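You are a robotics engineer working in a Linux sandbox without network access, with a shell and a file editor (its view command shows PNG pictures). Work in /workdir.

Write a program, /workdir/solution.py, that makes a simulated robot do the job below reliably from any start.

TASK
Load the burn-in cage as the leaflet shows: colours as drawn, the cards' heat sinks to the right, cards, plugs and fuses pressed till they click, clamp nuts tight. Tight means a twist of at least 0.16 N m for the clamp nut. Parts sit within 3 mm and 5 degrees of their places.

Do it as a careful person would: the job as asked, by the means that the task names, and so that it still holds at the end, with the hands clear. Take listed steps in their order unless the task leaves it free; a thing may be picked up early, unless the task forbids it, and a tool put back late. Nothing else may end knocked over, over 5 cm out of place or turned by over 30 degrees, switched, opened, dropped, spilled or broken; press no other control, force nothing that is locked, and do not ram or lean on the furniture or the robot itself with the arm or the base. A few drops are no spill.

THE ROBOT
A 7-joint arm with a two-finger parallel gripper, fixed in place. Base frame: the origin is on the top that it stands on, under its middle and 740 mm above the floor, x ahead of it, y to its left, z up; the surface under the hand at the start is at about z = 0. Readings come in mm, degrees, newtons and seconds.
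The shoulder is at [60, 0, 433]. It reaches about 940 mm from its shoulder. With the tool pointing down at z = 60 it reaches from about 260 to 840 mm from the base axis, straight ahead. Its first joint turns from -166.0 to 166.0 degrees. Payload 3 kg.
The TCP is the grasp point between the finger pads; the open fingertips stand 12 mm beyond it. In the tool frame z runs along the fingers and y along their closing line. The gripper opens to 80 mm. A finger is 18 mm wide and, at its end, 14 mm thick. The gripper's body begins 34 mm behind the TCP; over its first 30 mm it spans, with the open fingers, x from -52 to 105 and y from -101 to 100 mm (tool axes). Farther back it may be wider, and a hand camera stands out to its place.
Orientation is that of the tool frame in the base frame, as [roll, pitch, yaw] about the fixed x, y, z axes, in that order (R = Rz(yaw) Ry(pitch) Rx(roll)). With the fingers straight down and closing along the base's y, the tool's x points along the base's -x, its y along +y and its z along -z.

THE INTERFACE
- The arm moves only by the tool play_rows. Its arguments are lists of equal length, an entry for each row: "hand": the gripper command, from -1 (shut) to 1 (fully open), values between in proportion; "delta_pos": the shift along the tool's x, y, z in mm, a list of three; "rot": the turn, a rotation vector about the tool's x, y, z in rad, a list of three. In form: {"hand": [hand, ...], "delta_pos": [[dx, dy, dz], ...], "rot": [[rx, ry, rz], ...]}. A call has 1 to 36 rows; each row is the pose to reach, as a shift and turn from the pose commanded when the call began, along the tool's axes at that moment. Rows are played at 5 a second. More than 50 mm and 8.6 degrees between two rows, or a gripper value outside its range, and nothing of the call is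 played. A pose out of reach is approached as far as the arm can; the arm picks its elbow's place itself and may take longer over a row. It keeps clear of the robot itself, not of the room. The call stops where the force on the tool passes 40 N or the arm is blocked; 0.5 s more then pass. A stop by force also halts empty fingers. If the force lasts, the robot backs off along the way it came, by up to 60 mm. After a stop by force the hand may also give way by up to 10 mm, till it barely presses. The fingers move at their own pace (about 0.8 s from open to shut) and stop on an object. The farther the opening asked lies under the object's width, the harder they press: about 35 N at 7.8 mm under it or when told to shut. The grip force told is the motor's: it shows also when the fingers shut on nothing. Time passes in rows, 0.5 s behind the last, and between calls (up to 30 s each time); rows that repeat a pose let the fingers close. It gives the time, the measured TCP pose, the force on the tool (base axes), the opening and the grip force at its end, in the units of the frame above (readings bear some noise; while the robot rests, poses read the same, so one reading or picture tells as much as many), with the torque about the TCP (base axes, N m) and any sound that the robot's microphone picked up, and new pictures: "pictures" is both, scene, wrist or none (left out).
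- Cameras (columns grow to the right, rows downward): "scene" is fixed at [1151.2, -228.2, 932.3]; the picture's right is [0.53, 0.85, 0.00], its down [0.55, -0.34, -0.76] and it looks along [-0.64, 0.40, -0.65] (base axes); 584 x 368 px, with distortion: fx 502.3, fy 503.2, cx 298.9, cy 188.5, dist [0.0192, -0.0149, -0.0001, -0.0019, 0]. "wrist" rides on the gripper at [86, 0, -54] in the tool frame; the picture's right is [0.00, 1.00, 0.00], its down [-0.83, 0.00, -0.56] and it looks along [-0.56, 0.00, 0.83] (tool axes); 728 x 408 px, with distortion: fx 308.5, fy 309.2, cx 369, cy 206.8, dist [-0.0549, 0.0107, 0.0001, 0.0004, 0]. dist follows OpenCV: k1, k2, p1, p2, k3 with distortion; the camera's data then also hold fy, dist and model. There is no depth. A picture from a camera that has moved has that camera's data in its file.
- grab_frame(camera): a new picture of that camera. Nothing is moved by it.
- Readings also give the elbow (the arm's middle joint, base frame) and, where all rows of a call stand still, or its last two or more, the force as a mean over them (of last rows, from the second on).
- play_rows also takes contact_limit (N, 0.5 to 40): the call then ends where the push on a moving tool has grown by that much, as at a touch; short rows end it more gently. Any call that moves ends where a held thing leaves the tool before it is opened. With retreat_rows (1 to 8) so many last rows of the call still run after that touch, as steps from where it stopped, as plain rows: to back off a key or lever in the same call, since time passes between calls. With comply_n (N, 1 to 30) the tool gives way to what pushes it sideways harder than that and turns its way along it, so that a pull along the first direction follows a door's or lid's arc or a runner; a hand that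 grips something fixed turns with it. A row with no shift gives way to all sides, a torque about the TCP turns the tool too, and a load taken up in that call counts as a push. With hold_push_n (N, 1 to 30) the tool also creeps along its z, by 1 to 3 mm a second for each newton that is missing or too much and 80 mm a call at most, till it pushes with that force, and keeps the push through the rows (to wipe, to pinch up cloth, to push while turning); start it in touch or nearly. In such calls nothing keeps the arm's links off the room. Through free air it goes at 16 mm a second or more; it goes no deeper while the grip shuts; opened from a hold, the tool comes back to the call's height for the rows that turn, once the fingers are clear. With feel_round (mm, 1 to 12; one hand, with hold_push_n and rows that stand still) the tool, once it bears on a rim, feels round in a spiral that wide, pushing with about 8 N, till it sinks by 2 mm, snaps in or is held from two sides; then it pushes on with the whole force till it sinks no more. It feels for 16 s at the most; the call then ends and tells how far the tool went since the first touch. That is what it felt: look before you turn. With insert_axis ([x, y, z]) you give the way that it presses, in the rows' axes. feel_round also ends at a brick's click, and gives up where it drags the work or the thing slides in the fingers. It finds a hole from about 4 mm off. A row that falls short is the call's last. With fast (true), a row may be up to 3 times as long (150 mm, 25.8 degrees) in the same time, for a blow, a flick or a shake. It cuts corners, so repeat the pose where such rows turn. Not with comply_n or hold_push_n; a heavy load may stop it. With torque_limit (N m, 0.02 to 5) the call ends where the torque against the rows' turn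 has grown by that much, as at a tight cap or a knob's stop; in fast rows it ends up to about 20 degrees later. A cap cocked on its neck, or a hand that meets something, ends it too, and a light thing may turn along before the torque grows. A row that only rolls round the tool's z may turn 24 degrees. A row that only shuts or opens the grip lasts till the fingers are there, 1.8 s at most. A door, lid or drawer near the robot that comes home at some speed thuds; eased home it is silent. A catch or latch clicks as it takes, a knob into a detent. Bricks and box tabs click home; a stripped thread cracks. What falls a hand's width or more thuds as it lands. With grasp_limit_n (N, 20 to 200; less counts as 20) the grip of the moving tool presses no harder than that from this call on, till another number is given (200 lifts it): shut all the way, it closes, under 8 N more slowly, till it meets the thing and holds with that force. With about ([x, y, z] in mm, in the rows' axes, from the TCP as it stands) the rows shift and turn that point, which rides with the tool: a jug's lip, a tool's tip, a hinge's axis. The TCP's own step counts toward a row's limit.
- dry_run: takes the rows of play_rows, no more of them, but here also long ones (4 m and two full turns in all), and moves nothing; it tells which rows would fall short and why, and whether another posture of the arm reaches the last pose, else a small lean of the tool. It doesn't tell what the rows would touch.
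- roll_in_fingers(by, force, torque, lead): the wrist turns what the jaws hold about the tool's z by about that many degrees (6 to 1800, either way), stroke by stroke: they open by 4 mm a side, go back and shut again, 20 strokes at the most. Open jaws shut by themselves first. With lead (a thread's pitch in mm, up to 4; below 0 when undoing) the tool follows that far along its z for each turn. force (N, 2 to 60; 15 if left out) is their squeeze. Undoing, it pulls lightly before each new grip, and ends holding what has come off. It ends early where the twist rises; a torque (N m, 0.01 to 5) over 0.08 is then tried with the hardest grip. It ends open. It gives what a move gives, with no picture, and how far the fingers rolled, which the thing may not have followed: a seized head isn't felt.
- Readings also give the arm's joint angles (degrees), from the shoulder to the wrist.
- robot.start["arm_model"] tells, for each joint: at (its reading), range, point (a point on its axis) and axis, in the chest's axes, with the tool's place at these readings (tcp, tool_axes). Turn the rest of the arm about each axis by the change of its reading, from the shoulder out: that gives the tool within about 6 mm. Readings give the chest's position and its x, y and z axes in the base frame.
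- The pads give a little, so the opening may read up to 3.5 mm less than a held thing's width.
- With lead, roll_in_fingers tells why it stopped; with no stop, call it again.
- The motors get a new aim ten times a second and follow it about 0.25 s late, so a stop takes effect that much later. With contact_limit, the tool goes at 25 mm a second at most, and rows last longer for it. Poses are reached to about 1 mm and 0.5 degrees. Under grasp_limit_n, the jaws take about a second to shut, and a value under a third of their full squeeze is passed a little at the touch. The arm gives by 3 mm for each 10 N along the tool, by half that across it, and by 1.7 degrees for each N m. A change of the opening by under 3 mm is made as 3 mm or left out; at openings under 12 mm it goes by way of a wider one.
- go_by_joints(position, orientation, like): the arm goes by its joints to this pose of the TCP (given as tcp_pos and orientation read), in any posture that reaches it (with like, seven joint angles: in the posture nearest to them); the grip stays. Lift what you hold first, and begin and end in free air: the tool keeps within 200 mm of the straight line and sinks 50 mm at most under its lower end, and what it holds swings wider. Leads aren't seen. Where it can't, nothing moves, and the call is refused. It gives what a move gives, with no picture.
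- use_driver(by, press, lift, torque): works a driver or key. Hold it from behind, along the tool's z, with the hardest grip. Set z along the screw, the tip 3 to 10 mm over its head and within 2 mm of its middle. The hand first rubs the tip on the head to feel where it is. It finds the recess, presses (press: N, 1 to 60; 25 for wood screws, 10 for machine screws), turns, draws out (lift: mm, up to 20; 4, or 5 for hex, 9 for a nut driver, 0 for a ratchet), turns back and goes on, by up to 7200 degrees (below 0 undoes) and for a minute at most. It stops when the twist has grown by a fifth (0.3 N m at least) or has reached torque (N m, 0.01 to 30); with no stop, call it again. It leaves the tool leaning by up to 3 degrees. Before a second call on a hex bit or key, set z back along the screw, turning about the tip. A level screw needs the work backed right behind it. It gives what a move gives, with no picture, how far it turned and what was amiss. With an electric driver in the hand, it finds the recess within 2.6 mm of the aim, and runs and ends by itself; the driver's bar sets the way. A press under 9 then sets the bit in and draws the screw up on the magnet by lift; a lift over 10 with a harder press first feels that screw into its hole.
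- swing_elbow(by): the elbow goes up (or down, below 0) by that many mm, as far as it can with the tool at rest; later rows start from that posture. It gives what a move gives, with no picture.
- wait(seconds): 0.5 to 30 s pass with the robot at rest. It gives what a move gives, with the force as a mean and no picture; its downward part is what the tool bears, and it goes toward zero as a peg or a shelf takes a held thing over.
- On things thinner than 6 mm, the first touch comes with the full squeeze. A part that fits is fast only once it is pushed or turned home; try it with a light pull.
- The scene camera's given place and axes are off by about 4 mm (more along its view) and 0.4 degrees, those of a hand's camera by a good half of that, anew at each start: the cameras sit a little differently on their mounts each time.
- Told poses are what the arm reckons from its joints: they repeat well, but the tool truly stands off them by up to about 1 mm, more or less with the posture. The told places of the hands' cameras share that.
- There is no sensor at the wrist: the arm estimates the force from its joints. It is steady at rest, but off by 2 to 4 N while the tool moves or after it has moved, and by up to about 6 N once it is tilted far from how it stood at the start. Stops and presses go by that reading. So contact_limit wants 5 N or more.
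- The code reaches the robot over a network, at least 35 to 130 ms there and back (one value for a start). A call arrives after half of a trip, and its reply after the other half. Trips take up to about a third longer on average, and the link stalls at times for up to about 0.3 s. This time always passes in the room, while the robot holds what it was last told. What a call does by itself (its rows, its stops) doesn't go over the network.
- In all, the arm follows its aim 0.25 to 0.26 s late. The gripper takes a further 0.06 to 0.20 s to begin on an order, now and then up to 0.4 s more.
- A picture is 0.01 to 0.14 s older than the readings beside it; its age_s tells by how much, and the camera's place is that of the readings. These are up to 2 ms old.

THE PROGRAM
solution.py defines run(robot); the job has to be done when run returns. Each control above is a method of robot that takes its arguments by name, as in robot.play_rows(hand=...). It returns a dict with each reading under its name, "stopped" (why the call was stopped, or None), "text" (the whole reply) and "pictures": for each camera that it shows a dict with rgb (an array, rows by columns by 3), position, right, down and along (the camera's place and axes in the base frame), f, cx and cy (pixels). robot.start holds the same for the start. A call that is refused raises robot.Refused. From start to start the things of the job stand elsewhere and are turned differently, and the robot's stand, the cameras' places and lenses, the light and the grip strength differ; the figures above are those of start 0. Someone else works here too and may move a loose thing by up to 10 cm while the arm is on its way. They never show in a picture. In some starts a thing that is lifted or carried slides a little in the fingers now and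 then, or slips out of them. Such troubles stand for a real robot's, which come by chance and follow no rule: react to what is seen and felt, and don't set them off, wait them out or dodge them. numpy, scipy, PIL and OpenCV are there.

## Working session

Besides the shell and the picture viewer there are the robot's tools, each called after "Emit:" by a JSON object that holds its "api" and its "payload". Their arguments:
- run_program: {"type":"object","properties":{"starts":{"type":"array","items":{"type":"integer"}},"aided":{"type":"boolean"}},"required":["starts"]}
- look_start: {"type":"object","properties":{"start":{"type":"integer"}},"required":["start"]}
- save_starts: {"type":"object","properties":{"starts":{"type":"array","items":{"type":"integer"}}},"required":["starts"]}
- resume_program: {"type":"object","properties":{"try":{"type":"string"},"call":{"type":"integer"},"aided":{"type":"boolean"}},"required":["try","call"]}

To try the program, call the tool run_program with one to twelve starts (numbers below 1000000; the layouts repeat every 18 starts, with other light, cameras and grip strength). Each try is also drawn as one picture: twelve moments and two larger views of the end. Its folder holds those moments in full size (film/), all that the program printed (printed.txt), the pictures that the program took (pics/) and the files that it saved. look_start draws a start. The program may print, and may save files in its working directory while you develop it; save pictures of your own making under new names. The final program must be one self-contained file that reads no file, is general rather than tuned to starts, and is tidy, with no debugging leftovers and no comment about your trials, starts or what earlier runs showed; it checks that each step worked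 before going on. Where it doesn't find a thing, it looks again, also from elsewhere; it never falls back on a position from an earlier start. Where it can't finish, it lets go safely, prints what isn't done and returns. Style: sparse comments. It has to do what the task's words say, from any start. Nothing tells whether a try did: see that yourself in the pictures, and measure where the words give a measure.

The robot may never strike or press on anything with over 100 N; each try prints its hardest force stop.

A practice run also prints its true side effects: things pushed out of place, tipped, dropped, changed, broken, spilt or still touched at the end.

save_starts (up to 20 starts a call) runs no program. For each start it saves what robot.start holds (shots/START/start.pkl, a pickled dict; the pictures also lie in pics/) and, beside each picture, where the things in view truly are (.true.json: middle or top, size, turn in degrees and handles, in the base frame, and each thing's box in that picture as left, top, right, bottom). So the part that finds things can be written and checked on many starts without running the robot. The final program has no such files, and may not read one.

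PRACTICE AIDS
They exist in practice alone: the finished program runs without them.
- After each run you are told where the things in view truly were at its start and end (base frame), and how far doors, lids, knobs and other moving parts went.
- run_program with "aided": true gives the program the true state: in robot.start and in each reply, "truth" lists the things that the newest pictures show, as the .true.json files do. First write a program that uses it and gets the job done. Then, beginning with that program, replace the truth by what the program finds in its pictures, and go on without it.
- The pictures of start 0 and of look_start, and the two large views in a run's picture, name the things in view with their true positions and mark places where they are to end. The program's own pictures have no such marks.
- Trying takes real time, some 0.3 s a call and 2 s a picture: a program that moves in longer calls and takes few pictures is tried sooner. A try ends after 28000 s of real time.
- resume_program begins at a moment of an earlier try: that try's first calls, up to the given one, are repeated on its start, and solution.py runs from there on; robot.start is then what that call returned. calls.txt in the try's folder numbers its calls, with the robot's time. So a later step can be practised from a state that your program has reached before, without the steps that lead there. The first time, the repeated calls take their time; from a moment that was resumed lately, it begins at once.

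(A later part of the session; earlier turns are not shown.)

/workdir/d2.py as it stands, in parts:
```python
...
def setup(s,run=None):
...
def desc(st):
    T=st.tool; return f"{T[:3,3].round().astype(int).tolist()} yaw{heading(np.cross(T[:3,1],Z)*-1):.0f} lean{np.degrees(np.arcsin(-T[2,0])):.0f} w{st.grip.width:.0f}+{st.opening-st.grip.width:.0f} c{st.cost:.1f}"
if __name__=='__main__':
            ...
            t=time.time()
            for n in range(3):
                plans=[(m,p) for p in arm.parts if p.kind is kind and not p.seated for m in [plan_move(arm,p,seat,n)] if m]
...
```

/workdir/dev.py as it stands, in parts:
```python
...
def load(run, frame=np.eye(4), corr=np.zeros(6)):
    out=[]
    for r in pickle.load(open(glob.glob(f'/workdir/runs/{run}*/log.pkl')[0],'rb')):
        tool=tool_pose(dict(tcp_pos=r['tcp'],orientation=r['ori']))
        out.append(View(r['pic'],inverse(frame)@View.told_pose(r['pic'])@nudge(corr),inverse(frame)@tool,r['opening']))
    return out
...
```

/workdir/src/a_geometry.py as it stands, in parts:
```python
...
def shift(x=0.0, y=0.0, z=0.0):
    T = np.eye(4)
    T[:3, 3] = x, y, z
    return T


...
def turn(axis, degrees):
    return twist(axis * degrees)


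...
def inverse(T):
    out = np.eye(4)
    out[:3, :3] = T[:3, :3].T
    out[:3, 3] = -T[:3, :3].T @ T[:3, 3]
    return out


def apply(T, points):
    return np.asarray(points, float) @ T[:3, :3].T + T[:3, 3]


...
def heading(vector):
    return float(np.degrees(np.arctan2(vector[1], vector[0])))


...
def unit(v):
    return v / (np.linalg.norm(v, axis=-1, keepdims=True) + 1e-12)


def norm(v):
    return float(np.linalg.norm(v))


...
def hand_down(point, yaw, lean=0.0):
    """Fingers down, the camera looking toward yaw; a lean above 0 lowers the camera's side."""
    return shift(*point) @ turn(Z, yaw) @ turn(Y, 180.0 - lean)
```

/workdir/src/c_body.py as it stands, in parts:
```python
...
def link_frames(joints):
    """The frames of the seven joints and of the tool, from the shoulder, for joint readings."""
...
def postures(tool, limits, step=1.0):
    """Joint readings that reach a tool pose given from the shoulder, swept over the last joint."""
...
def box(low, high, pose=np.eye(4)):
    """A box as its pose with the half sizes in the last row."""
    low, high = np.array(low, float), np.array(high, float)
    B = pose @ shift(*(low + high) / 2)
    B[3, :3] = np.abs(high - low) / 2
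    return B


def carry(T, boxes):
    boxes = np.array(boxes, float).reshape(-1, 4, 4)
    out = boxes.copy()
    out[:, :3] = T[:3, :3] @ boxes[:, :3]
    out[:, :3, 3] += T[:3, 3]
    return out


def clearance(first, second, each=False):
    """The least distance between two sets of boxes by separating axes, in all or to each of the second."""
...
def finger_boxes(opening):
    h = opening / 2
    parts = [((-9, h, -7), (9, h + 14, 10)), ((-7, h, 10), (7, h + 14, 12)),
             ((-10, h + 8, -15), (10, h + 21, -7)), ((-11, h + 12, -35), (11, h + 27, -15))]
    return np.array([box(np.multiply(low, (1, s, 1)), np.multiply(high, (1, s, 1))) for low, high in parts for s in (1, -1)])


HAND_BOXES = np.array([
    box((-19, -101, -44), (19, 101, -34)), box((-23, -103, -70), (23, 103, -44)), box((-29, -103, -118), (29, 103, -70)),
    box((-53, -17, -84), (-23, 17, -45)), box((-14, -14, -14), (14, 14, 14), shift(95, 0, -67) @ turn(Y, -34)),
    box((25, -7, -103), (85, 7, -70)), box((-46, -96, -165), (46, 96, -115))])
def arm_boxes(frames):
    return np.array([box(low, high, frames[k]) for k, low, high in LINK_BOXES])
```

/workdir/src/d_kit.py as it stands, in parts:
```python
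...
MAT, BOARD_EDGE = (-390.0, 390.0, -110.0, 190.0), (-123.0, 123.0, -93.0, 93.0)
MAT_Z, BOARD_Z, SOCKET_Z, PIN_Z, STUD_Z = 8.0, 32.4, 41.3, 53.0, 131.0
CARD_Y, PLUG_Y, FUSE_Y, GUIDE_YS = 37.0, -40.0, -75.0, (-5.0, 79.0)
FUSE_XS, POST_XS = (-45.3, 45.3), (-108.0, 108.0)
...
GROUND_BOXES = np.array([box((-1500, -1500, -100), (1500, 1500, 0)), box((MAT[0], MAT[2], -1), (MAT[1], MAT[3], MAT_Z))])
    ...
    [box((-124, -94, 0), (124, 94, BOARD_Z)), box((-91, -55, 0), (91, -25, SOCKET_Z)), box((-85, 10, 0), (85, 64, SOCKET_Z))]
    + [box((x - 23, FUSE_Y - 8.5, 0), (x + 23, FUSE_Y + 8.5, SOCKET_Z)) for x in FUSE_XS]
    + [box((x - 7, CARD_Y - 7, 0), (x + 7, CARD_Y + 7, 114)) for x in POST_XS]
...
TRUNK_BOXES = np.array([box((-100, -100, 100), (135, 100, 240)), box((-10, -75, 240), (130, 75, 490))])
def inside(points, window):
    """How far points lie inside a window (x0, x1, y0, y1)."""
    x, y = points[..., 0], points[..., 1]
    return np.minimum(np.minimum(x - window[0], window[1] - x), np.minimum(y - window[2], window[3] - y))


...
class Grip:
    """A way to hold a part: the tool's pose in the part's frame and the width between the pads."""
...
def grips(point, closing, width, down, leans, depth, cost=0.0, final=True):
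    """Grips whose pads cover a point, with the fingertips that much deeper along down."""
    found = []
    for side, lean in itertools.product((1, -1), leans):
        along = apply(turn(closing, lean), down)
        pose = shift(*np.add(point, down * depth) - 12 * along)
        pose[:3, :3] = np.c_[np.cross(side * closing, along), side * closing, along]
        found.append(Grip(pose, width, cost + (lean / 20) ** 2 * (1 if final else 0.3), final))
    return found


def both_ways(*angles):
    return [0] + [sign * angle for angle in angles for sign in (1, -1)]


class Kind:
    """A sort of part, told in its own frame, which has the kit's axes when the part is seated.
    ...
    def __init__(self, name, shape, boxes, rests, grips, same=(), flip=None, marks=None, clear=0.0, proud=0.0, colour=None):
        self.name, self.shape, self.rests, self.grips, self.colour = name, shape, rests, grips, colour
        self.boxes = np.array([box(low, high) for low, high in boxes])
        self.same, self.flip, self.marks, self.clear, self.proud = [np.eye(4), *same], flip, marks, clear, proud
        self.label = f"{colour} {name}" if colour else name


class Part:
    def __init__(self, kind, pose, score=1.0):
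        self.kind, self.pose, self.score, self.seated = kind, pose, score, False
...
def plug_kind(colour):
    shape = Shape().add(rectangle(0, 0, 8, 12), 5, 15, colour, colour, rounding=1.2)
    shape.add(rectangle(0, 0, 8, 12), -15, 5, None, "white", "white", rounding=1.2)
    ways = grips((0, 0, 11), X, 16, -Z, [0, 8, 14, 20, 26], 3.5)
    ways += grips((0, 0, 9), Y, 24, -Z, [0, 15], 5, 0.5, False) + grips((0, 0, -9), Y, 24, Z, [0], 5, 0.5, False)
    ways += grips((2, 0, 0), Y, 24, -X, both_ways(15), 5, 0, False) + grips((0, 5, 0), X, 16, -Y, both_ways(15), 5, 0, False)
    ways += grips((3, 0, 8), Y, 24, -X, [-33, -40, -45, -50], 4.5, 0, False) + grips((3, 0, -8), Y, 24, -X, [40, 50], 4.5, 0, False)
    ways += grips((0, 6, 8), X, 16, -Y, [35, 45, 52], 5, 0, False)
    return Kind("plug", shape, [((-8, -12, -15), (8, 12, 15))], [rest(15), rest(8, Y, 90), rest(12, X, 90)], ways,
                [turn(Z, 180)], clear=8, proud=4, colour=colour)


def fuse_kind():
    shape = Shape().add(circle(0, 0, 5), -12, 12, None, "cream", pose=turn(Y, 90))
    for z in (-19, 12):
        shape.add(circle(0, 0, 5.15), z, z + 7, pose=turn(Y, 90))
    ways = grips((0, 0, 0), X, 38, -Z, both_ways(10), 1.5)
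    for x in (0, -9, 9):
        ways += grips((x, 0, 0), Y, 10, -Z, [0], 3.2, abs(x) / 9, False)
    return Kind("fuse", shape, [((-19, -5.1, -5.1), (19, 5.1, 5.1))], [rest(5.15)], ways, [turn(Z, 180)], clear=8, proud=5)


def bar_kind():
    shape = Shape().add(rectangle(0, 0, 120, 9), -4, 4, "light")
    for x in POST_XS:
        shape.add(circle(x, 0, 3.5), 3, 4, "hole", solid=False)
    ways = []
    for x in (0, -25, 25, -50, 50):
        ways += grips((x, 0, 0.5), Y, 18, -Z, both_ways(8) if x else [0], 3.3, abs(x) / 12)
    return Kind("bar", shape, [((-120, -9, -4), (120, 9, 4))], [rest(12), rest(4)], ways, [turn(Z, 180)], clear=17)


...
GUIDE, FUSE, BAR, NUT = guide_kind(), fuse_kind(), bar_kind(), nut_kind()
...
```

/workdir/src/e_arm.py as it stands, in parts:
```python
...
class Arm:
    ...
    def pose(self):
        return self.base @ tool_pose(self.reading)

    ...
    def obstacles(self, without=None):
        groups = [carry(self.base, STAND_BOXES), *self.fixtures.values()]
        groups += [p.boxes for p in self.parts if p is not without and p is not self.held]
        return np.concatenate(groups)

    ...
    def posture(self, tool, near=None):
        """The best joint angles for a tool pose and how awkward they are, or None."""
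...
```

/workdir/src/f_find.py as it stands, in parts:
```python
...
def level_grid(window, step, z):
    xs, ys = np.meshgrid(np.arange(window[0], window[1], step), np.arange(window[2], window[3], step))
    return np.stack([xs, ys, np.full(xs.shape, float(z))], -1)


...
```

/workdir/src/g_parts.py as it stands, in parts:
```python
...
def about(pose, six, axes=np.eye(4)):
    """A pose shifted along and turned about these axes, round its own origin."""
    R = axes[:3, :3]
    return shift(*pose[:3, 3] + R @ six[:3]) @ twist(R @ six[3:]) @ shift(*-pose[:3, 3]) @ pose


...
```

```bash
cd /workdir && cat > src/h_plan.py <<'E'


# ---------------------------------------------------------------- choosing grips

REGRIP_COST = 14.0


class Stance:
    """The hand round a part at a pose: the grip, the arm's joints and how wide the fingers may open."""

    def __init__(self, grip, pose, joints, opening, cost):
        self.grip, self.pose, self.joints, self.opening, self.cost = grip, pose, joints, opening, cost
        self.tool = pose @ grip.pose


def cheapest(options):
    return min(filter(None, options), key=lambda option: option.cost, default=None)


def lifted(boxes, heights):
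    return np.concatenate([carry(shift(z=height), boxes) for height in heights])


def stance(arm, grip, pose, obstacles, cost=0.0, width=None):
    """How well the hand can come down on a part in this grip and leave again, or None."""
    tool, width = pose @ grip.pose, width or grip.width
    if tool[2, 2] > -0.45 or abs(tool[2, 1]) > 0.45:
        return None
    hand = carry(tool, HAND_BOXES)
    low = clearance(hand, GROUND_BOXES)
    if low < 4 or clearance(carry(tool, finger_boxes(width + 4)), GROUND_BOXES) < 0.8:
        return None
    near = obstacles[clearance(box((-30, -30, -10), (30, 30, 60), shift(*tool[:3, 3]))[None], obstacles, each=True) < 150]
    low = min(low, clearance(lifted(hand, (0, 30, 70)), np.concatenate([near, carry(arm.base, TRUNK_BOXES)])))
    if low < 3:
        return None
    room, spare = -1.0, 0.0
    for play in (5.0, 3.5, 2.5, 1.5) if width else (0.0,):
        if (play or 5) > room:
            fingers = lifted(carry(tool, finger_boxes(width + 2 * play)), (0, 14, 28, 50))
            room, spare = max((room, spare), (min(clearance(fingers, near), play or 5), play))
    found = room > 0.3 and arm.posture(tool)
    above = found and arm.posture(shift(z=60) @ tool, found[0])
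    if not above or np.abs(above[0] - found[0]).max() > 45:
        return None
    if clearance(arm_boxes([arm.shoulder @ f for f in link_frames(found[0])]), np.concatenate([obstacles, GROUND_BOXES])) < 10:
        return None
    cost += grip.cost + (found[1] + above[1]) / 2 + 8 * (1 + tool[2, 2]) + 12 * tool[2, 1] ** 2
    cost += 8 * max(0, 1 - room / 4) ** 2 + 8 * max(0, 1 - low / 14) ** 2
    return Stance(grip, pose, found[0], width + 2 * spare, cost)


def taking(arm, kind, grip, pose, obstacles, skews=(0,)):
    """The best stance to pick a part up; in a skewed one, the closing fingers turn the part."""
    options = []
    for same, skew in itertools.product(kind.same, skews):
        across = kind.span(grip.pose[:3, 0]) * abs(np.sin(np.radians(skew)))
        width = grip.width * np.cos(np.radians(skew)) + across
        options.append(stance(arm, grip, about(pose, np.r_[0, 0, 0, 0, 0, skew]) @ same, obstacles, abs(skew) / 3, width))
    return cheapest(options)


def putting(arm, kind, grip, pose, obstacles):
    """The best stance to set a part down on the mat; from a slight tilt it settles by itself."""
    options = []
    for same in kind.same:
        tool = pose @ same @ grip.pose
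        for tilt in (0, 10 * np.sign(-tool[2, 0])) if abs(tool[2, 0]) > 0.5 else (0,):
            tilted = about(pose @ same, np.r_[0, 0, 0, tool[:3, 1] * tilt])
            rise = apply(pose, kind.shape.corners)[:, 2].min() - apply(tilted, kind.shape.corners)[:, 2].min()
            options.append(stance(arm, grip, shift(z=rise) @ tilted, obstacles, abs(tilt) / 10))
    return cheapest(options)


def free_spots(part, obstacles, count=6):
    """Open places on the mat where a part can be set down to be gripped anew."""
    points = level_grid(MAT, 15, MAT_Z).reshape(-1, 3)
    size = part.kind.span(unit(np.ones(3))) / 2
    room = np.array([clearance(box((-1, -1, 0), (1, 1, 60), shift(*point))[None], obstacles) for point in points])
    worth = np.minimum(room, size + 60) - np.linalg.norm(points - part.pose[:3, 3], axis=1) / 14
    worth[(room < size + 10) | (inside(points, MAT) < size + 8)] = -np.inf
    spots = []
    while len(spots) < count and np.isfinite(worth.max()):
        spots.append(points[np.argmax(worth)])
        worth[np.linalg.norm(points - spots[-1], axis=1) < 55] = -np.inf
    return spots


class Move:
    """One carry of a part, to its seat or to a place where it will rest and be gripped anew."""

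    def __init__(self, cost, take, put, rest):
        self.cost, self.take, self.put, self.rest = cost, take, put, rest


class Planner:
    """Finds the cheapest chain of grips that brings a part to its seat."""

    def __init__(self, arm, part, seat):
        self.arm, self.part, self.kind, self.seat = arm, part, part.kind, seat
        self.obstacles = arm.obstacles(without=part)
        for name in ("take", "when_held", "when_lying"):
            setattr(self, name, functools.cache(getattr(self, name)))

    @functools.cached_property
    def stops(self):
        yaws = range(0, 180 if self.kind in (FUSE, BAR) else 360, 30)
        rests = [turn(Z, yaw) @ rest for rest in self.kind.rests for yaw in yaws if not (self.kind is NUT and yaw and rest[2, 2] > 0.5)]
        return [shift(*spot) @ rest for spot in free_spots(self.part, self.obstacles) for rest in rests]

    def take(self, stop, grip):
        if stop is not None:
            return taking(self.arm, self.kind, grip, self.stops[stop], self.obstacles)
        found = taking(self.arm, self.kind, grip, self.part.pose, self.obstacles)
        if not found and self.kind.name == "plug" and not grip.final and (self.part.pose @ grip.pose)[2, 2] < -0.9:
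            found = taking(self.arm, self.kind, grip, self.part.pose, self.obstacles, (-25, -14, 14, 25))
        return found

    def when_held(self, grip, regrips):
        if not regrips:
            poses = [shift(z=self.kind.proud) @ self.seat @ same for same in self.kind.same if grip.final]
            put = cheapest(stance(self.arm, grip, pose, self.obstacles) for pose in poses)
            return put and Move(put.cost, None, put, None)
        options = []
        for stop, rest in enumerate(self.stops):
            put = self.when_lying(stop, regrips - 1) and putting(self.arm, self.kind, grip, rest, self.obstacles)
            if put:
                detour = REGRIP_COST + norm(rest[:3, 3] - self.part.pose[:3, 3]) / 80
                options.append(Move(put.cost + detour + self.when_lying(stop, regrips - 1).cost, None, put, rest))
        return cheapest(options)

    def when_lying(self, stop, regrips):
        """The first move from a stop, or with None from where the part is, with just so many regrips."""
        options = []
        for grip in self.kind.grips:
            if stop is None and not self.take(stop, grip) or stop is not None and grip.cost > 50:
                continue
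            then = self.when_held(grip, regrips)
            if then and self.take(stop, grip):
                options.append(Move(self.take(stop, grip).cost + then.cost, self.take(stop, grip), then.put, then.rest))
        return cheapest(options)


def choose_move(arm, parts, seat):
    """Of these like parts, the one that is easiest to bring to the seat, and its first move."""
    planners, best = [Planner(arm, part, seat) for part in parts], (None, None)
    for regrips in range(4):
        for planner in planners:
            if best[1] and best[1].cost < REGRIP_COST * regrips + 8 * regrips + 4:
                return best
            move = planner.when_lying(None, regrips)
            if move and not (best[1] and best[1].cost <= move.cost):
                best = planner.part, move
    return best
E
sed -i 's/            if stop is None and not self.take(stop, grip) or stop is not None and grip.cost > 50:/            if stop is None and not self.take(stop, grip):/' src/h_plan.py
python3 - <<'E'
s=open('/workdir/src/d_kit.py').read()
s=s.replace("found.append(Grip(pose, width, cost + (lean / 20) ** 2 * (1 if final else 0.3), final))","found.append(Grip(pose, width, cost, final))")
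s=s.replace('''        self.label = f"{colour} {name}" if colour else name
''','''        self.label = f"{colour} {name}" if colour else name

    def span(self, direction):
        return float(np.ptp(self.shape.corners @ direction))
''')
a=s.index("    ways = grips((0, 0, 11), X, 16"); b=s.index('    return Kind("plug"')
s=s[:a]+'''    ways = grips((0, 0, 11), X, 16, -Z, [0, 8, 14, 20, 26], 3.5) + grips((0, 0, 9), Y, 24, -Z, both_ways(18), 5, 0, False)
    ways += grips((2, 0, 0), Y, 24, -X, both_ways(20), 5, 0, False) + grips((2, 0, 0), Z, 30, -X, both_ways(20), 5, 0, False)
    ways += grips((3, 0, 8), Y, 24, -X, [-27, -33, -40, -46, -52], 4.5, 0, False)
    ways += grips((0, 6, 8), X, 16, -Y, [0, 20, 33, 45, 52], 5, 0, False) + grips((0, 6, 0), Z, 30, -Y, [0], 5, 0, False)
    ways += grips((0, 0, -9), Y, 24, Z, [0, 30, 42, 52], 5, 0, False)
'''+s[b:]
a=s.index("    ways = grips((0, 0, 0), X, 38"); b=s.index('def bar_kind')
s=s[:a]+'''    ways = grips((0, 0, 0), X, 38, -Z, [0], 1.5) + grips((0, 0, 0), Y, 10, -Z, [0], 2.6, 1)
    for x in (0, -8, 8, -14, 14):
        ways += grips((x, 0, 0), Y, 10, -Z, [0], 3.2, abs(x) / 8, False)[:1]
    same = [turn(X, roll) @ turn(Z, yaw) for roll in both_ways(12, 18, 23) for yaw in (0, 180)]
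    return Kind("fuse", shape, [((-19, -5.1, -5.1), (19, 5.1, 5.1))], [rest(5.15)], ways, same[1:], clear=8, proud=5)


'''+s[b:]
open('/workdir/src/d_kit.py','w').write(s)
s=open('/workdir/d2.py').read()
a=s.index("            for n in range(3):")
s=s[:a]+'''            free=[p for p in arm.parts if p.kind is kind and not p.seated]
            p,m=choose_move(arm,free,seat)
            if not m: print('  NO PLAN',kind.label,[p.pose[:3,3].round() for p in free],f'{time.time()-t:.1f}s'); p=free[0]; p.pose=seat;p.seated=True; break
            print(f'  {kind.label:11s} {m.cost:4.0f}',desc(m.take),'->',desc(m.put),f'{time.time()-t:.1f}s')
            p.pose=m.rest
            if m.rest is None: p.pose=seat; p.seated=True; break
'''
s=s.replace("lean{np.degrees(np.arcsin(-T[2,0])):.0f}","lean{np.degrees(np.arcsin(-T[2,0])):.0f}/{np.degrees(np.arcsin(T[2,1])):.0f}")
open('/workdir/d2.py','w').write(s)
E
(python3 d2.py 0 1 2 > /tmp/a.txt &  python3 d2.py 9 11 14 > /tmp/b.txt; wait); cat /tmp/a.txt /tmp/b.txt | sed 's/  */ /g' | grep -E 'start|NO|plug|fuse' | cut -c1-130 | head -52;  cat /tmp/a.txt /tmp/b.txt | grep -E 'start|NO'
```

```text
start 0
 red plug 4 [225, -72, 43] yaw-90 lean0/0 w16+10 c0.0 -> [-80, -40, 72] yaw90 lean-0/0 w16+10 c4.4 0.3s
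 blue plug 10 [275, -10, 42] yaw-90 lean0/0 w16+10 c0.0 -> [-48, -40, 72] yaw90 lean-0/0 w16+3 c9.9 0.3s
 yellow plug 10 [225, -10, 42] yaw-90 lean0/-0 w16+10 c0.7 -> [-16, -40, 72] yaw90 lean-0/0 w16+3 c9.4 0.4s
 yellow plug 41 [181, -51, 25] yaw110 lean-0/0 w30+10 c0.0 -> [195, -65, 25] yaw-60 lean-0/-0 w30+10 c0.0 47.1s
 yellow plug 26 [209, -57, 24] yaw-150 lean-40/-0 w24+10 c1.9 -> [197, -69, 41] yaw-60 lean40/0 w24+10 c3.4 9.5s
 yellow plug 7 [196, -64, 42] yaw30 lean8/0 w16+10 c0.1 -> [16, -42, 72] yaw-90 lean8/0 w16+3 c6.8 0.5s
 red plug 43 [164, -8, 24] yaw-54 lean20/0 w30+7 c1.1 -> [214, -33, 24] yaw30 lean20/0 w30+10 c0.5 46.8s
 red plug 26 [217, -47, 25] yaw-60 lean27/0 w24+10 c1.3 -> [213, -29, 39] yaw-120 lean-53/0 w24+10 c4.2 6.6s
 red plug 7 [211, -36, 42] yaw-30 lean8/0 w16+10 c0.1 -> [48, -42, 72] yaw-90 lean8/0 w16+3 c6.6 0.2s
 NO PLAN blue plug [array([ 240., -129., 8.])] 0.0s
 NO PLAN fuse [array([ 361., -129., 5.]), array([375., -22., 13.])] 0.5s
 fuse 19 [375, -22, 22] yaw137 lean0/-0 w10+10 c0.0 -> [240, -35, 22] yaw-0 lean-0/0 w10+10 c0.0 4.9s
 fuse 3 [240, -35, 24] yaw-90 lean-0/0 w38+10 c0.0 -> [45, -75, 55] yaw-90 lean-0/0 w38+10 c2.9 0.3s
start 1
 red plug 16 [179, -10, 38] yaw-0 lean18/-0 w24+10 c0.4 -> [183, -18, 38] yaw30 lean18/0 w24+10 c0.5 11.9s
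 red plug 1 [181, -21, 42] yaw-60 lean8/0 w16+10 c0.1 -> [-80, -42, 72] yaw-90 lean8/0 w16+10 c0.6 0.3s
 blue plug 7 [275, -74, 42] yaw-90 lean8/0 w16+10 c0.1 -> [-48, -42, 72] yaw-90 lean8/0 w16+3 c6.6 0.3s
 yellow plug 35 [238, 46, 25] yaw94 lean27/0 w24+7 c5.7 -> [213, -14, 39] yaw-120 lean-53/0 w24+10 c7.5 7.5s
 yellow plug 7 [211, -21, 42] yaw-30 lean8/0 w16+10 c0.1 -> [-16, -42, 72] yaw-90 lean8/0 w16+3 c6.7 0.3s
 yellow plug 42 [187, -92, 25] yaw12 lean-0/0 w30+10 c0.0 -> [195, -20, 25] yaw120 lean0/0 w30+10 c0.0 19.6s
 yellow plug 27 [209, -12, 24] yaw-150 lean-40/-0 w24+10 c1.9 -> [195, -25, 41] yaw-90 lean40/-0 w24+10 c3.8 5.2s
 yellow plug 7 [197, -20, 42] yaw-0 lean8/0 w16+10 c0.1 -> [16, -42, 72] yaw-90 lean8/0 w16+3 c6.7 0.2s
 red plug 28 [219, -104, 25] yaw-144 lean27/0 w24+10 c2.3 -> [217, -80, 39] yaw-180 lean-53/0 w24+10 c4.2 5.5s
 red plug 7 [210, -78, 42] yaw-90 lean-8/0 w16+10 c0.1 -> [48, -42, 72] yaw90 lean-8/0 w16+3 c6.6 0.3s
 blue plug 27 [300, -12, 25] yaw25 lean27/0 w24+10 c0.9 -> [240, -28, 39] yaw-90 lean-53/0 w24+10 c4.4 4.2s
 blue plug 7 [242, -35, 42] yaw-0 lean8/0 w16+10 c0.1 -> [80, -42, 72] yaw-90 lean8/0 w16+3 c6.7 0.2s
 fuse 19 [373, -101, 22] yaw-48 lean0/-0 w10+10 c0.0 -> [240, -80, 22] yaw-180 lean-0/0 w10+10 c0.0 4.9s
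 fuse 3 [240, -80, 24] yaw-90 lean-0/0 w38+10 c0.0 -> [-45, -75, 55] yaw-90 lean-0/0 w38+10 c2.9 0.5s
 fuse 19 [413, -61, 14] yaw-143 lean-0/0 w10+10 c0.0 -> [255, -5, 22] yaw-180 lean-0/0 w10+10 c0.0 4.9s
 fuse 3 [255, -5, 24] yaw-90 lean-0/0 w38+10 c0.0 -> [45, -75, 55] yaw-90 lean-0/0 w38+10 c2.9 0.3s
start 2
 red plug 1 [225, -75, 42] yaw90 lean-8/-0 w16+10 c0.1 -> [-80, -42, 72] yaw90 lean-8/0 w16+10 c0.5 0.2s
 blue plug 29 [280, -83, 24] yaw-136 lean-40/-0 w24+10 c5.1 -> [255, -70, 41] yaw-90 lean40/-0 w24+10 c2.9 4.8s
 blue plug 6 [253, -65, 42] yaw-0 lean-8/0 w16+10 c0.2 -> [-48, -42, 72] yaw90 lean-8/0 w16+3 c6.2 0.3s
 yellow plug 30 [185, -123, 21] yaw142 lean12/8 w24+10 c1.2 -> [210, -87, 30] yaw90 lean-60/0 w24+10 c7.5 8.6s
 yellow plug 6 [208, -80, 42] yaw-0 lean-8/0 w16+10 c0.1 -> [-16, -42, 72] yaw90 lean-8/0 w16+3 c6.2 0.3s
 yellow plug 41 [244, 12, 25] yaw10 lean-0/0 w24+10 c0.0 -> [240, -65, 25] yaw90 lean0/-0 w24+10 c0.0 21.6s
 yellow plug 25 [240, -81, 24] yaw90 lean-40/-0 w24+10 c1.9 -> [240, -70, 41] yaw-90 lean40/-0 w24+10 c2.9 5.2s
 yellow plug 6 [238, -65, 42] yaw-0 lean-8/0 w16+10 c0.1 -> [16, -42, 72] yaw90 lean-8/0 w16+3 c6.2 0.3s
 red plug 49 [186, 23, 25] yaw129 lean-38/0 w24+7 c3.8 -> [205, -57, 30] yaw-60 lean-28/-0 w24+10 c3.2 18.8s
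 red plug 25 [218, -79, 24] yaw120 lean-40/-0 w24+10 c2.0 -> [208, -69, 41] yaw-120 lean40/-0 w24+10 c2.9 6.0s
 red plug 6 [211, -66, 42] yaw150 lean-8/0 w16+10 c0.2 -> [48, -42, 72] yaw90 lean-8/0 w16+3 c6.2 0.2s
 blue plug 42 [276, 35, 25] yaw91 lean-0/0 w30+10 c0.0 -> [240, -35, 25] yaw180 lean-0/-0 w30+10 c0.0 20.9s
 blue plug 26 [240, -51, 24] yaw90 lean-40/-0 w24+10 c1.9 -> [240, -40, 41] yaw-90 lean40/-0 w24+10 c2.9 5.6s
 blue plug 7 [238, -35, 42] yaw-0 lean-8/0 w16+10 c0.2 -> [80, -42, 72] yaw90 lean-8/0 w16+3 c6.6 0.2s
 fuse 5 [410, -87, 16] yaw177 lean0/-0 w38+10 c0.0 -> [-45, -78, 54] yaw90 lean-18/0 w38+10 c4.9 0.4s
 fuse 24 [411, -32, 19] yaw177 lean-13/12 w10+10 c2.0 -> [240, -35, 23] yaw-180 lean-0/0 w10+10 c1.0 3.0s
 fuse 5 [240, -35, 24] yaw90 lean-0/0 w38+10 c0.0 -> [45, -75, 55] yaw-90 lean-0/0 w38+10 c4.6 0.3s
start 9
 red plug 20 [175, -19, 40] yaw90 lean-38/0 w16+10 c1.8 -> [169, 3, 40] yaw120 lean-38/0 w16+10 c2.0 12.4s
 red plug 2 [168, 5, 41] yaw120 lean-26/0 w16+10 c1.4 -> [-80, -45, 71] yaw90 lean-26/0 w16+10 c0.9 0.3s
start 0
  NO PLAN blue plug [array([ 240., -129.,    8.])] 0.0s
  NO PLAN fuse [array([ 361., -129.,    5.]), array([375., -22.,  13.])] 0.5s
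start 1
start 2
start 9
start 11
  NO PLAN nut [array([283., 112.,  15.]), array([173., 127.,  15.])] 0.7s
start 14
```

```bash
cd /workdir && python3 - <<'E'
s=open('/workdir/src/d_kit.py').read()
s=s.replace('''    + [box((x - 23, FUSE_Y - 8.5, 0), (x + 23, FUSE_Y + 8.5, SOCKET_Z)) for x in FUSE_XS]''','''    + [box((x + 11.5 * s, FUSE_Y - 8, 0), (x + 22 * s, FUSE_Y + 8, SOCKET_Z)) for x in FUSE_XS for s in (1, -1)]''')
s=s.replace('''    ways += grips((3, 0, 8), Y, 24''','''    ways += grips((6, 0, 0), Y, 24, -X, [0], 4, 2, False) + grips((6, 0, 0), Z, 30, -X, [0], 4, 2, False)
    ways += grips((3, 0, 8), Y, 24''')
open('/workdir/src/d_kit.py','w').write(s)
s=open('/workdir/src/h_plan.py').read()
a=s.index("        options = []\n        for stop, rest in enumerate(self.stops):"); b=s.index("def choose_move")
s=s[:a]+'''        best, floor = None, self.floor(regrips)
        for stop, rest in enumerate(self.stops):
            detour = norm(rest[:3, 3] - self.part.pose[:3, 3]) / 80
            if floor + detour + 2 < (best.cost if best else np.inf) and (rest @ grip.pose)[2, 2] < -0.45:
                then = self.when_lying(stop, regrips - 1)
                put = then and putting(self.arm, self.kind, grip, rest, self.obstacles)
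                best = cheapest([best, put and Move(put.cost + REGRIP_COST + detour + then.cost, None, put, rest)])
        return best

    def floor(self, regrips):
        """The least that a held part's way can cost with so many regrips."""
        best = cheapest(self.when_held(grip, 0) for grip in self.kind.grips)
        return best.cost + (REGRIP_COST + 5 * (regrips > 1)) * regrips if best else np.inf

    def when_lying(self, stop, regrips):
        """The first move from a stop, or with None from where the part is, with just so many regrips."""
        best = None
        takes = [self.take(stop, grip) for grip in self.kind.grips if regrips or self.when_held(grip, 0)]
        for take in sorted(filter(None, takes), key=lambda take: take.cost):
            if take.cost + self.floor(regrips) < (best.cost if best else np.inf):
                then = self.when_held(take.grip, regrips)
                best = cheapest([best, then and Move(take.cost + then.cost, take, then.put, then.rest)])
        return best


'''+s[b:]
s=s.replace('''for name in ("take", "when_held", "when_lying"):''','''for name in ("take", "when_held", "floor", "when_lying"):''')
s=s.replace("if best[1] and best[1].cost < REGRIP_COST * regrips + 8 * regrips + 4:","if best[1] and best[1].cost < planner.floor(regrips) + 3 * regrips:")
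s=s.replace("""                return best
            move =""","""                continue
            move =""")
open('/workdir/src/h_plan.py','w').write(s)
E
cat > v1.py <<'E'
from d2 import *
arm=setup(11); print((arm.shoulder)[:3,3], heading(arm.base[:,0]))
for x in (-108,108):
  for yaw in range(0,360,30):
    T=hand_down((x,37,146),yaw); f=arm.posture(T); print(x,yaw,f and f[0].round(), f and round(clearance(carry(T,HAND_BOXES),carry(arm.base,TRUNK_BOXES))), len(postures(inverse(arm.shoulder)@T,arm.limits,2.)))
E
python3 v1.py | head -14
(python3 d2.py 0 1 2 > /tmp/a.txt &  python3 d2.py 9 11 14 > /tmp/b.txt; wait); cat /tmp/a.txt /tmp/b.txt | sed 's/  */ /g' | grep -E 'start|NO|fuse| [0-9][0-9]\.[0-9]s' | cut -c1-130
```

```text
[-211.47 -245.42  433.  ] 45.20510757311931
-108 0 [  2.   9.  12. 169. -38.   3.  97.] 98 174
-108 30 [  2.   9.  12. 169. -38.   3.  67.] 84 182
-108 60 [  2.   9.  12. 169. -38.   3.  37.] 84 160
-108 90 [  2.   9.  12. 169. -38.   3.   7.] 107 171
-108 120 [  2.   9.  12. 169. -38.   3. -23.] 92 191
-108 150 [  2.   9.  12. 169. -38.   3. -53.] 95 176
-108 180 [  2.   9.  12. 169. -38.   3. -83.] 98 171
-108 210 [   2.    9.   12.  169.  -38.    3. -113.] 129 190
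-108 240 [   2.    9.   12.  169.  -38.    3. -143.] 145 166
-108 270 [   2.    9.   12.  169.  -38.    3. -173.] 113 171
-108 300 [ 50.   9. -14. 169.  40.   3. 101.] 92 176
-108 330 [ 47.   9. -12. 169.  38.   3.  73.] 95 170
108 0 [ -3.  18.  -0. 150.   1.  13.  41.] 250 117
start 0
 NO PLAN blue plug [array([ 240., -129., 8.])] 0.2s
 fuse 13 [375, -22, 23] yaw-43 lean-0/0 w10+10 c1.0 -> [-45, -78, 53] yaw0 lean-0/-18 w10+5 c12.4 0.2s
 fuse 20 [356, -135, 14] yaw-130 lean0/0 w10+10 c1.0 -> [248, -80, 22] yaw-0 lean-0/0 w10+10 c1.0 0.5s
 fuse 2 [240, -80, 24] yaw-90 lean-0/0 w38+10 c0.0 -> [45, -75, 55] yaw-90 lean-0/0 w38+10 c2.0 0.3s
start 1
 NO PLAN yellow plug [array([187., -92., 16.])] 0.3s
 fuse 9 [373, -101, 23] yaw-48 lean0/-0 w10+10 c1.0 -> [-45, -78, 53] yaw-180 lean-0/18 w10+5 c7.9 0.4s
 fuse 8 [413, -61, 15] yaw-143 lean-0/0 w10+10 c1.0 -> [45, -78, 53] yaw0 lean-0/-18 w10+5 c7.0 0.2s
start 2
 yellow plug 50 [198, -133, 20] yaw142 lean-45/8 w24+10 c3.2 -> [200, -80, 30] yaw-0 lean-28/0 w24+10 c4.1 14.8s
 NO PLAN yellow plug [array([244., 12., 16.])] 0.6s
 NO PLAN blue plug [array([276., 35., 16.])] 0.5s
 fuse 2 [410, -87, 16] yaw177 lean0/-0 w38+10 c0.0 -> [-45, -78, 54] yaw90 lean-18/0 w38+10 c2.4 0.9s
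 fuse 8 [411, -32, 19] yaw177 lean-13/12 w10+10 c2.0 -> [45, -78, 53] yaw0 lean-0/-18 w10+5 c6.1 0.4s
start 9
 NO PLAN yellow plug [array([174., -57., 16.])] 0.2s
 fuse 2 [316, -6, 24] yaw-11 lean0/0 w38+10 c0.0 -> [-45, -78, 54] yaw90 lean-18/0 w38+10 c2.4 0.5s
 fuse 2 [376, -103, 24] yaw-176 lean-0/0 w38+10 c0.0 -> [45, -78, 54] yaw90 lean-18/0 w38+10 c2.4 0.3s
start 11
 NO PLAN yellow plug [array([167., -79., 16.])] 0.3s
 fuse 10 [417, -44, 15] yaw-129 lean-0/-0 w10+10 c1.0 -> [-45, -78, 53] yaw-180 lean-0/18 w10+5 c8.6 0.5s
 fuse 8 [349, 16, 23] yaw-23 lean-23/-0 w38+3 c6.0 -> [45, -75, 55] yaw-90 lean-0/0 w38+10 c2.0 0.3s
 NO PLAN nut [array([283., 112., 15.]), array([173., 127., 15.])] 0.6s
start 14
 NO PLAN yellow plug [array([235., 13., 16.]), array([154., -60., 16.])] 1.3s
 NO PLAN yellow plug [array([154., -60., 16.])] 0.6s
 blue plug 53 [270, -112, 25] yaw-86 lean-25/1 w24+17 c8.2 -> [205, -72, 30] yaw-60 lean-28/-0 w24+10 c3.4 21.0s
 fuse 2 [302, -49, 24] yaw3 lean0/0 w38+10 c0.0 -> [-45, -78, 54] yaw90 lean-18/0 w38+10 c2.4 0.8s
 fuse 4 [318, 17, 23] yaw-109 lean12/-0 w38+5 c2.0 -> [45, -78, 54] yaw90 lean-18/-0 w38+10 c2.4 0.4s
```

```bash
cd /workdir && python3 - <<'E'
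s=open('/workdir/src/h_plan.py').read()
s=s.replace(" and (rest @ grip.pose)[2, 2] < -0.45:"," and any((rest @ same @ grip.pose)[2, 2] < -0.45 for same in self.kind.same):")
open('/workdir/src/h_plan.py','w').write(s)
E
cat > v1.py <<'E'
from d2 import *
arm=setup(11)
for z in (146,166,186,206,226,260,300):
    T=hand_down((-108,37,z),90); f=arm.posture(T); Q=postures(inverse(arm.shoulder)@T,arm.limits,2.); Q=Q[np.abs(Q[:,2])<75]; print(z,f and f[0].round(), f and round(f[1],1), len(Q), Q[np.argsort(Q[:,3])[:2]].round())
K=pickle.load(open('kits.pkl','rb'))
print({s:(inverse(K[s])@shift(60,0,433))[:2,3].round().astype(int).tolist() for s in K})
E
python3 v1.py
(python3 d2.py 0 1 2 > /tmp/a.txt &  python3 d2.py 9 11 14 > /tmp/b.txt; wait); cat /tmp/a.txt /tmp/b.txt | sed 's/  */ /g' | grep -E 'start|NO| [0-9][0-9]\.[0-9]s' | cut -c1-130
```

```text
146 [  2.   9.  12. 169. -38.   3.   7.] 0.7 116 [[  16.   22.   13.  141.  163.  -18. -181.]
 [  15.   22.   15.  141.  162.  -18. -179.]]
166 [ 30.   2.  -5. 173.   1.   6. -21.] 2.4 92 [[  11.   19.   18.  142.  163.  -20. -181.]
 [  10.   19.   20.  142.  162.  -21. -179.]]
186 [-19.  -6.  50. 173.  22.  12. -35.] 6.6 61 [[   5.   17.   24.  142.  163.  -23. -181.]
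 [   4.   17.   26.  143.  161.  -23. -179.]]
206 [-11. -12.  44. 173.  28.  18. -39.] 5.8 60 [[  -2.   14.   32.  143.  163.  -26. -181.]
 [  -5.   14.   35.  143.  161.  -26. -179.]]
226 [ -8. -19.  43. 173.  31.  25. -41.] 5.5 53 [[ -13.   12.   43.  143.  163.  -29. -181.]
 [ -16.   13.   46.  143.  161.  -29. -179.]]
260 [  1. -27.  31. 173.  25.  33. -37.] 4.1 46 [[ 83. -57. -74. 168. -67.  62.  25.]
 [-34. -57.  74. 168.  67.  61. -65.]]
300 [ 23. -33.   2. 172.   1.  41. -21.] 1.8 54 [[ 93. -94. -74. 164. -76.  98.  33.]
 [-43. -93.  74. 164.  76.  97. -73.]]
{0: [-194, -286], 1: [-294, -286], 2: [435, 364], 3: [-294, -286], 4: [-194, -286], 5: [436, 363], 6: [-294, -286], 7: [-194, -286], 8: [435, 364], 9: [453, 321], 10: [-294, -286], 11: [-212, -244], 12: [-194, -286], 13: [-294, -286], 14: [385, 314], 15: [386, 313], 16: [435, 364], 17: [-294, -286]}
start 0
 yellow plug 42 [181, -51, 25] yaw-70 lean0/-0 w30+10 c0.0 -> [255, -35, 25] yaw90 lean0/0 w30+10 c0.3 10.2s
 yellow plug 26 [271, -35, 24] yaw180 lean-40/-0 w24+10 c1.9 -> [257, -39, 41] yaw-60 lean40/0 w24+10 c3.5 10.2s
 red plug 45 [164, -8, 24] yaw-54 lean20/0 w30+7 c1.1 -> [208, -31, 24] yaw120 lean20/0 w30+10 c2.3 11.0s
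 blue plug 46 [240, -129, 22] yaw144 lean-0/0 w24+10 c2.0 -> [240, -80, 30] yaw-0 lean-0/0 w24+10 c2.0 12.8s
 blue plug 27 [253, -80, 25] yaw-0 lean27/0 w24+10 c2.1 -> [243, -74, 39] yaw-120 lean-53/0 w24+10 c4.2 11.1s
start 1
 yellow plug 35 [238, 46, 25] yaw94 lean27/0 w24+7 c5.7 -> [213, -14, 39] yaw-120 lean-53/0 w24+10 c7.5 12.2s
 red plug 28 [219, -104, 25] yaw-144 lean27/0 w24+10 c2.3 -> [217, -80, 39] yaw-180 lean-53/0 w24+10 c4.2 12.1s
start 2
 yellow plug 43 [244, 12, 25] yaw10 lean-0/0 w24+10 c0.0 -> [240, -50, 25] yaw180 lean0/-0 w24+10 c0.0 15.1s
 yellow plug 28 [256, -50, 24] yaw180 lean-40/-0 w24+10 c4.6 -> [240, -55, 41] yaw-90 lean40/-0 w24+10 c2.9 12.2s
start 9
 red plug 20 [175, -19, 40] yaw90 lean-38/0 w16+10 c1.8 -> [169, 3, 40] yaw120 lean-38/0 w16+10 c2.0 11.3s
 yellow plug 45 [174, -57, 25] yaw-53 lean-0/-0 w24+5 c2.3 -> [255, 10, 25] yaw180 lean0/-0 w24+10 c0.0 10.8s
start 11
 yellow plug 43 [167, -79, 25] yaw-40 lean0/0 w30+10 c0.0 -> [240, -35, 25] yaw90 lean0/0 w30+10 c0.1 11.0s
 red plug 27 [218, -49, 24] yaw120 lean-40/-0 w24+10 c2.3 -> [272, -39, 41] yaw-60 lean40/0 w24+10 c3.2 10.0s
 NO PLAN nut [array([283., 112., 15.]), array([173., 127., 15.])] 0.9s
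start 14
 red plug 19 [175, -19, 40] yaw90 lean-38/-0 w16+10 c1.7 -> [184, -12, 40] yaw120 lean-38/0 w16+10 c1.9 14.5s
 yellow plug 41 [154, -60, 25] yaw168 lean0/0 w30+10 c0.1 -> [195, -20, 25] yaw-0 lean0/0 w30+10 c0.0 10.0s
 yellow plug 27 [195, -35, 25] yaw-90 lean33/0 w24+10 c2.4 -> [195, -26, 40] yaw90 lean-47/0 w24+10 c3.8 10.5s
 blue plug 46 [271, -123, 22] yaw-100 lean13/1 w24+10 c0.2 -> [210, -80, 25] yaw-0 lean-0/0 w24+10 c0.0 10.3s
```

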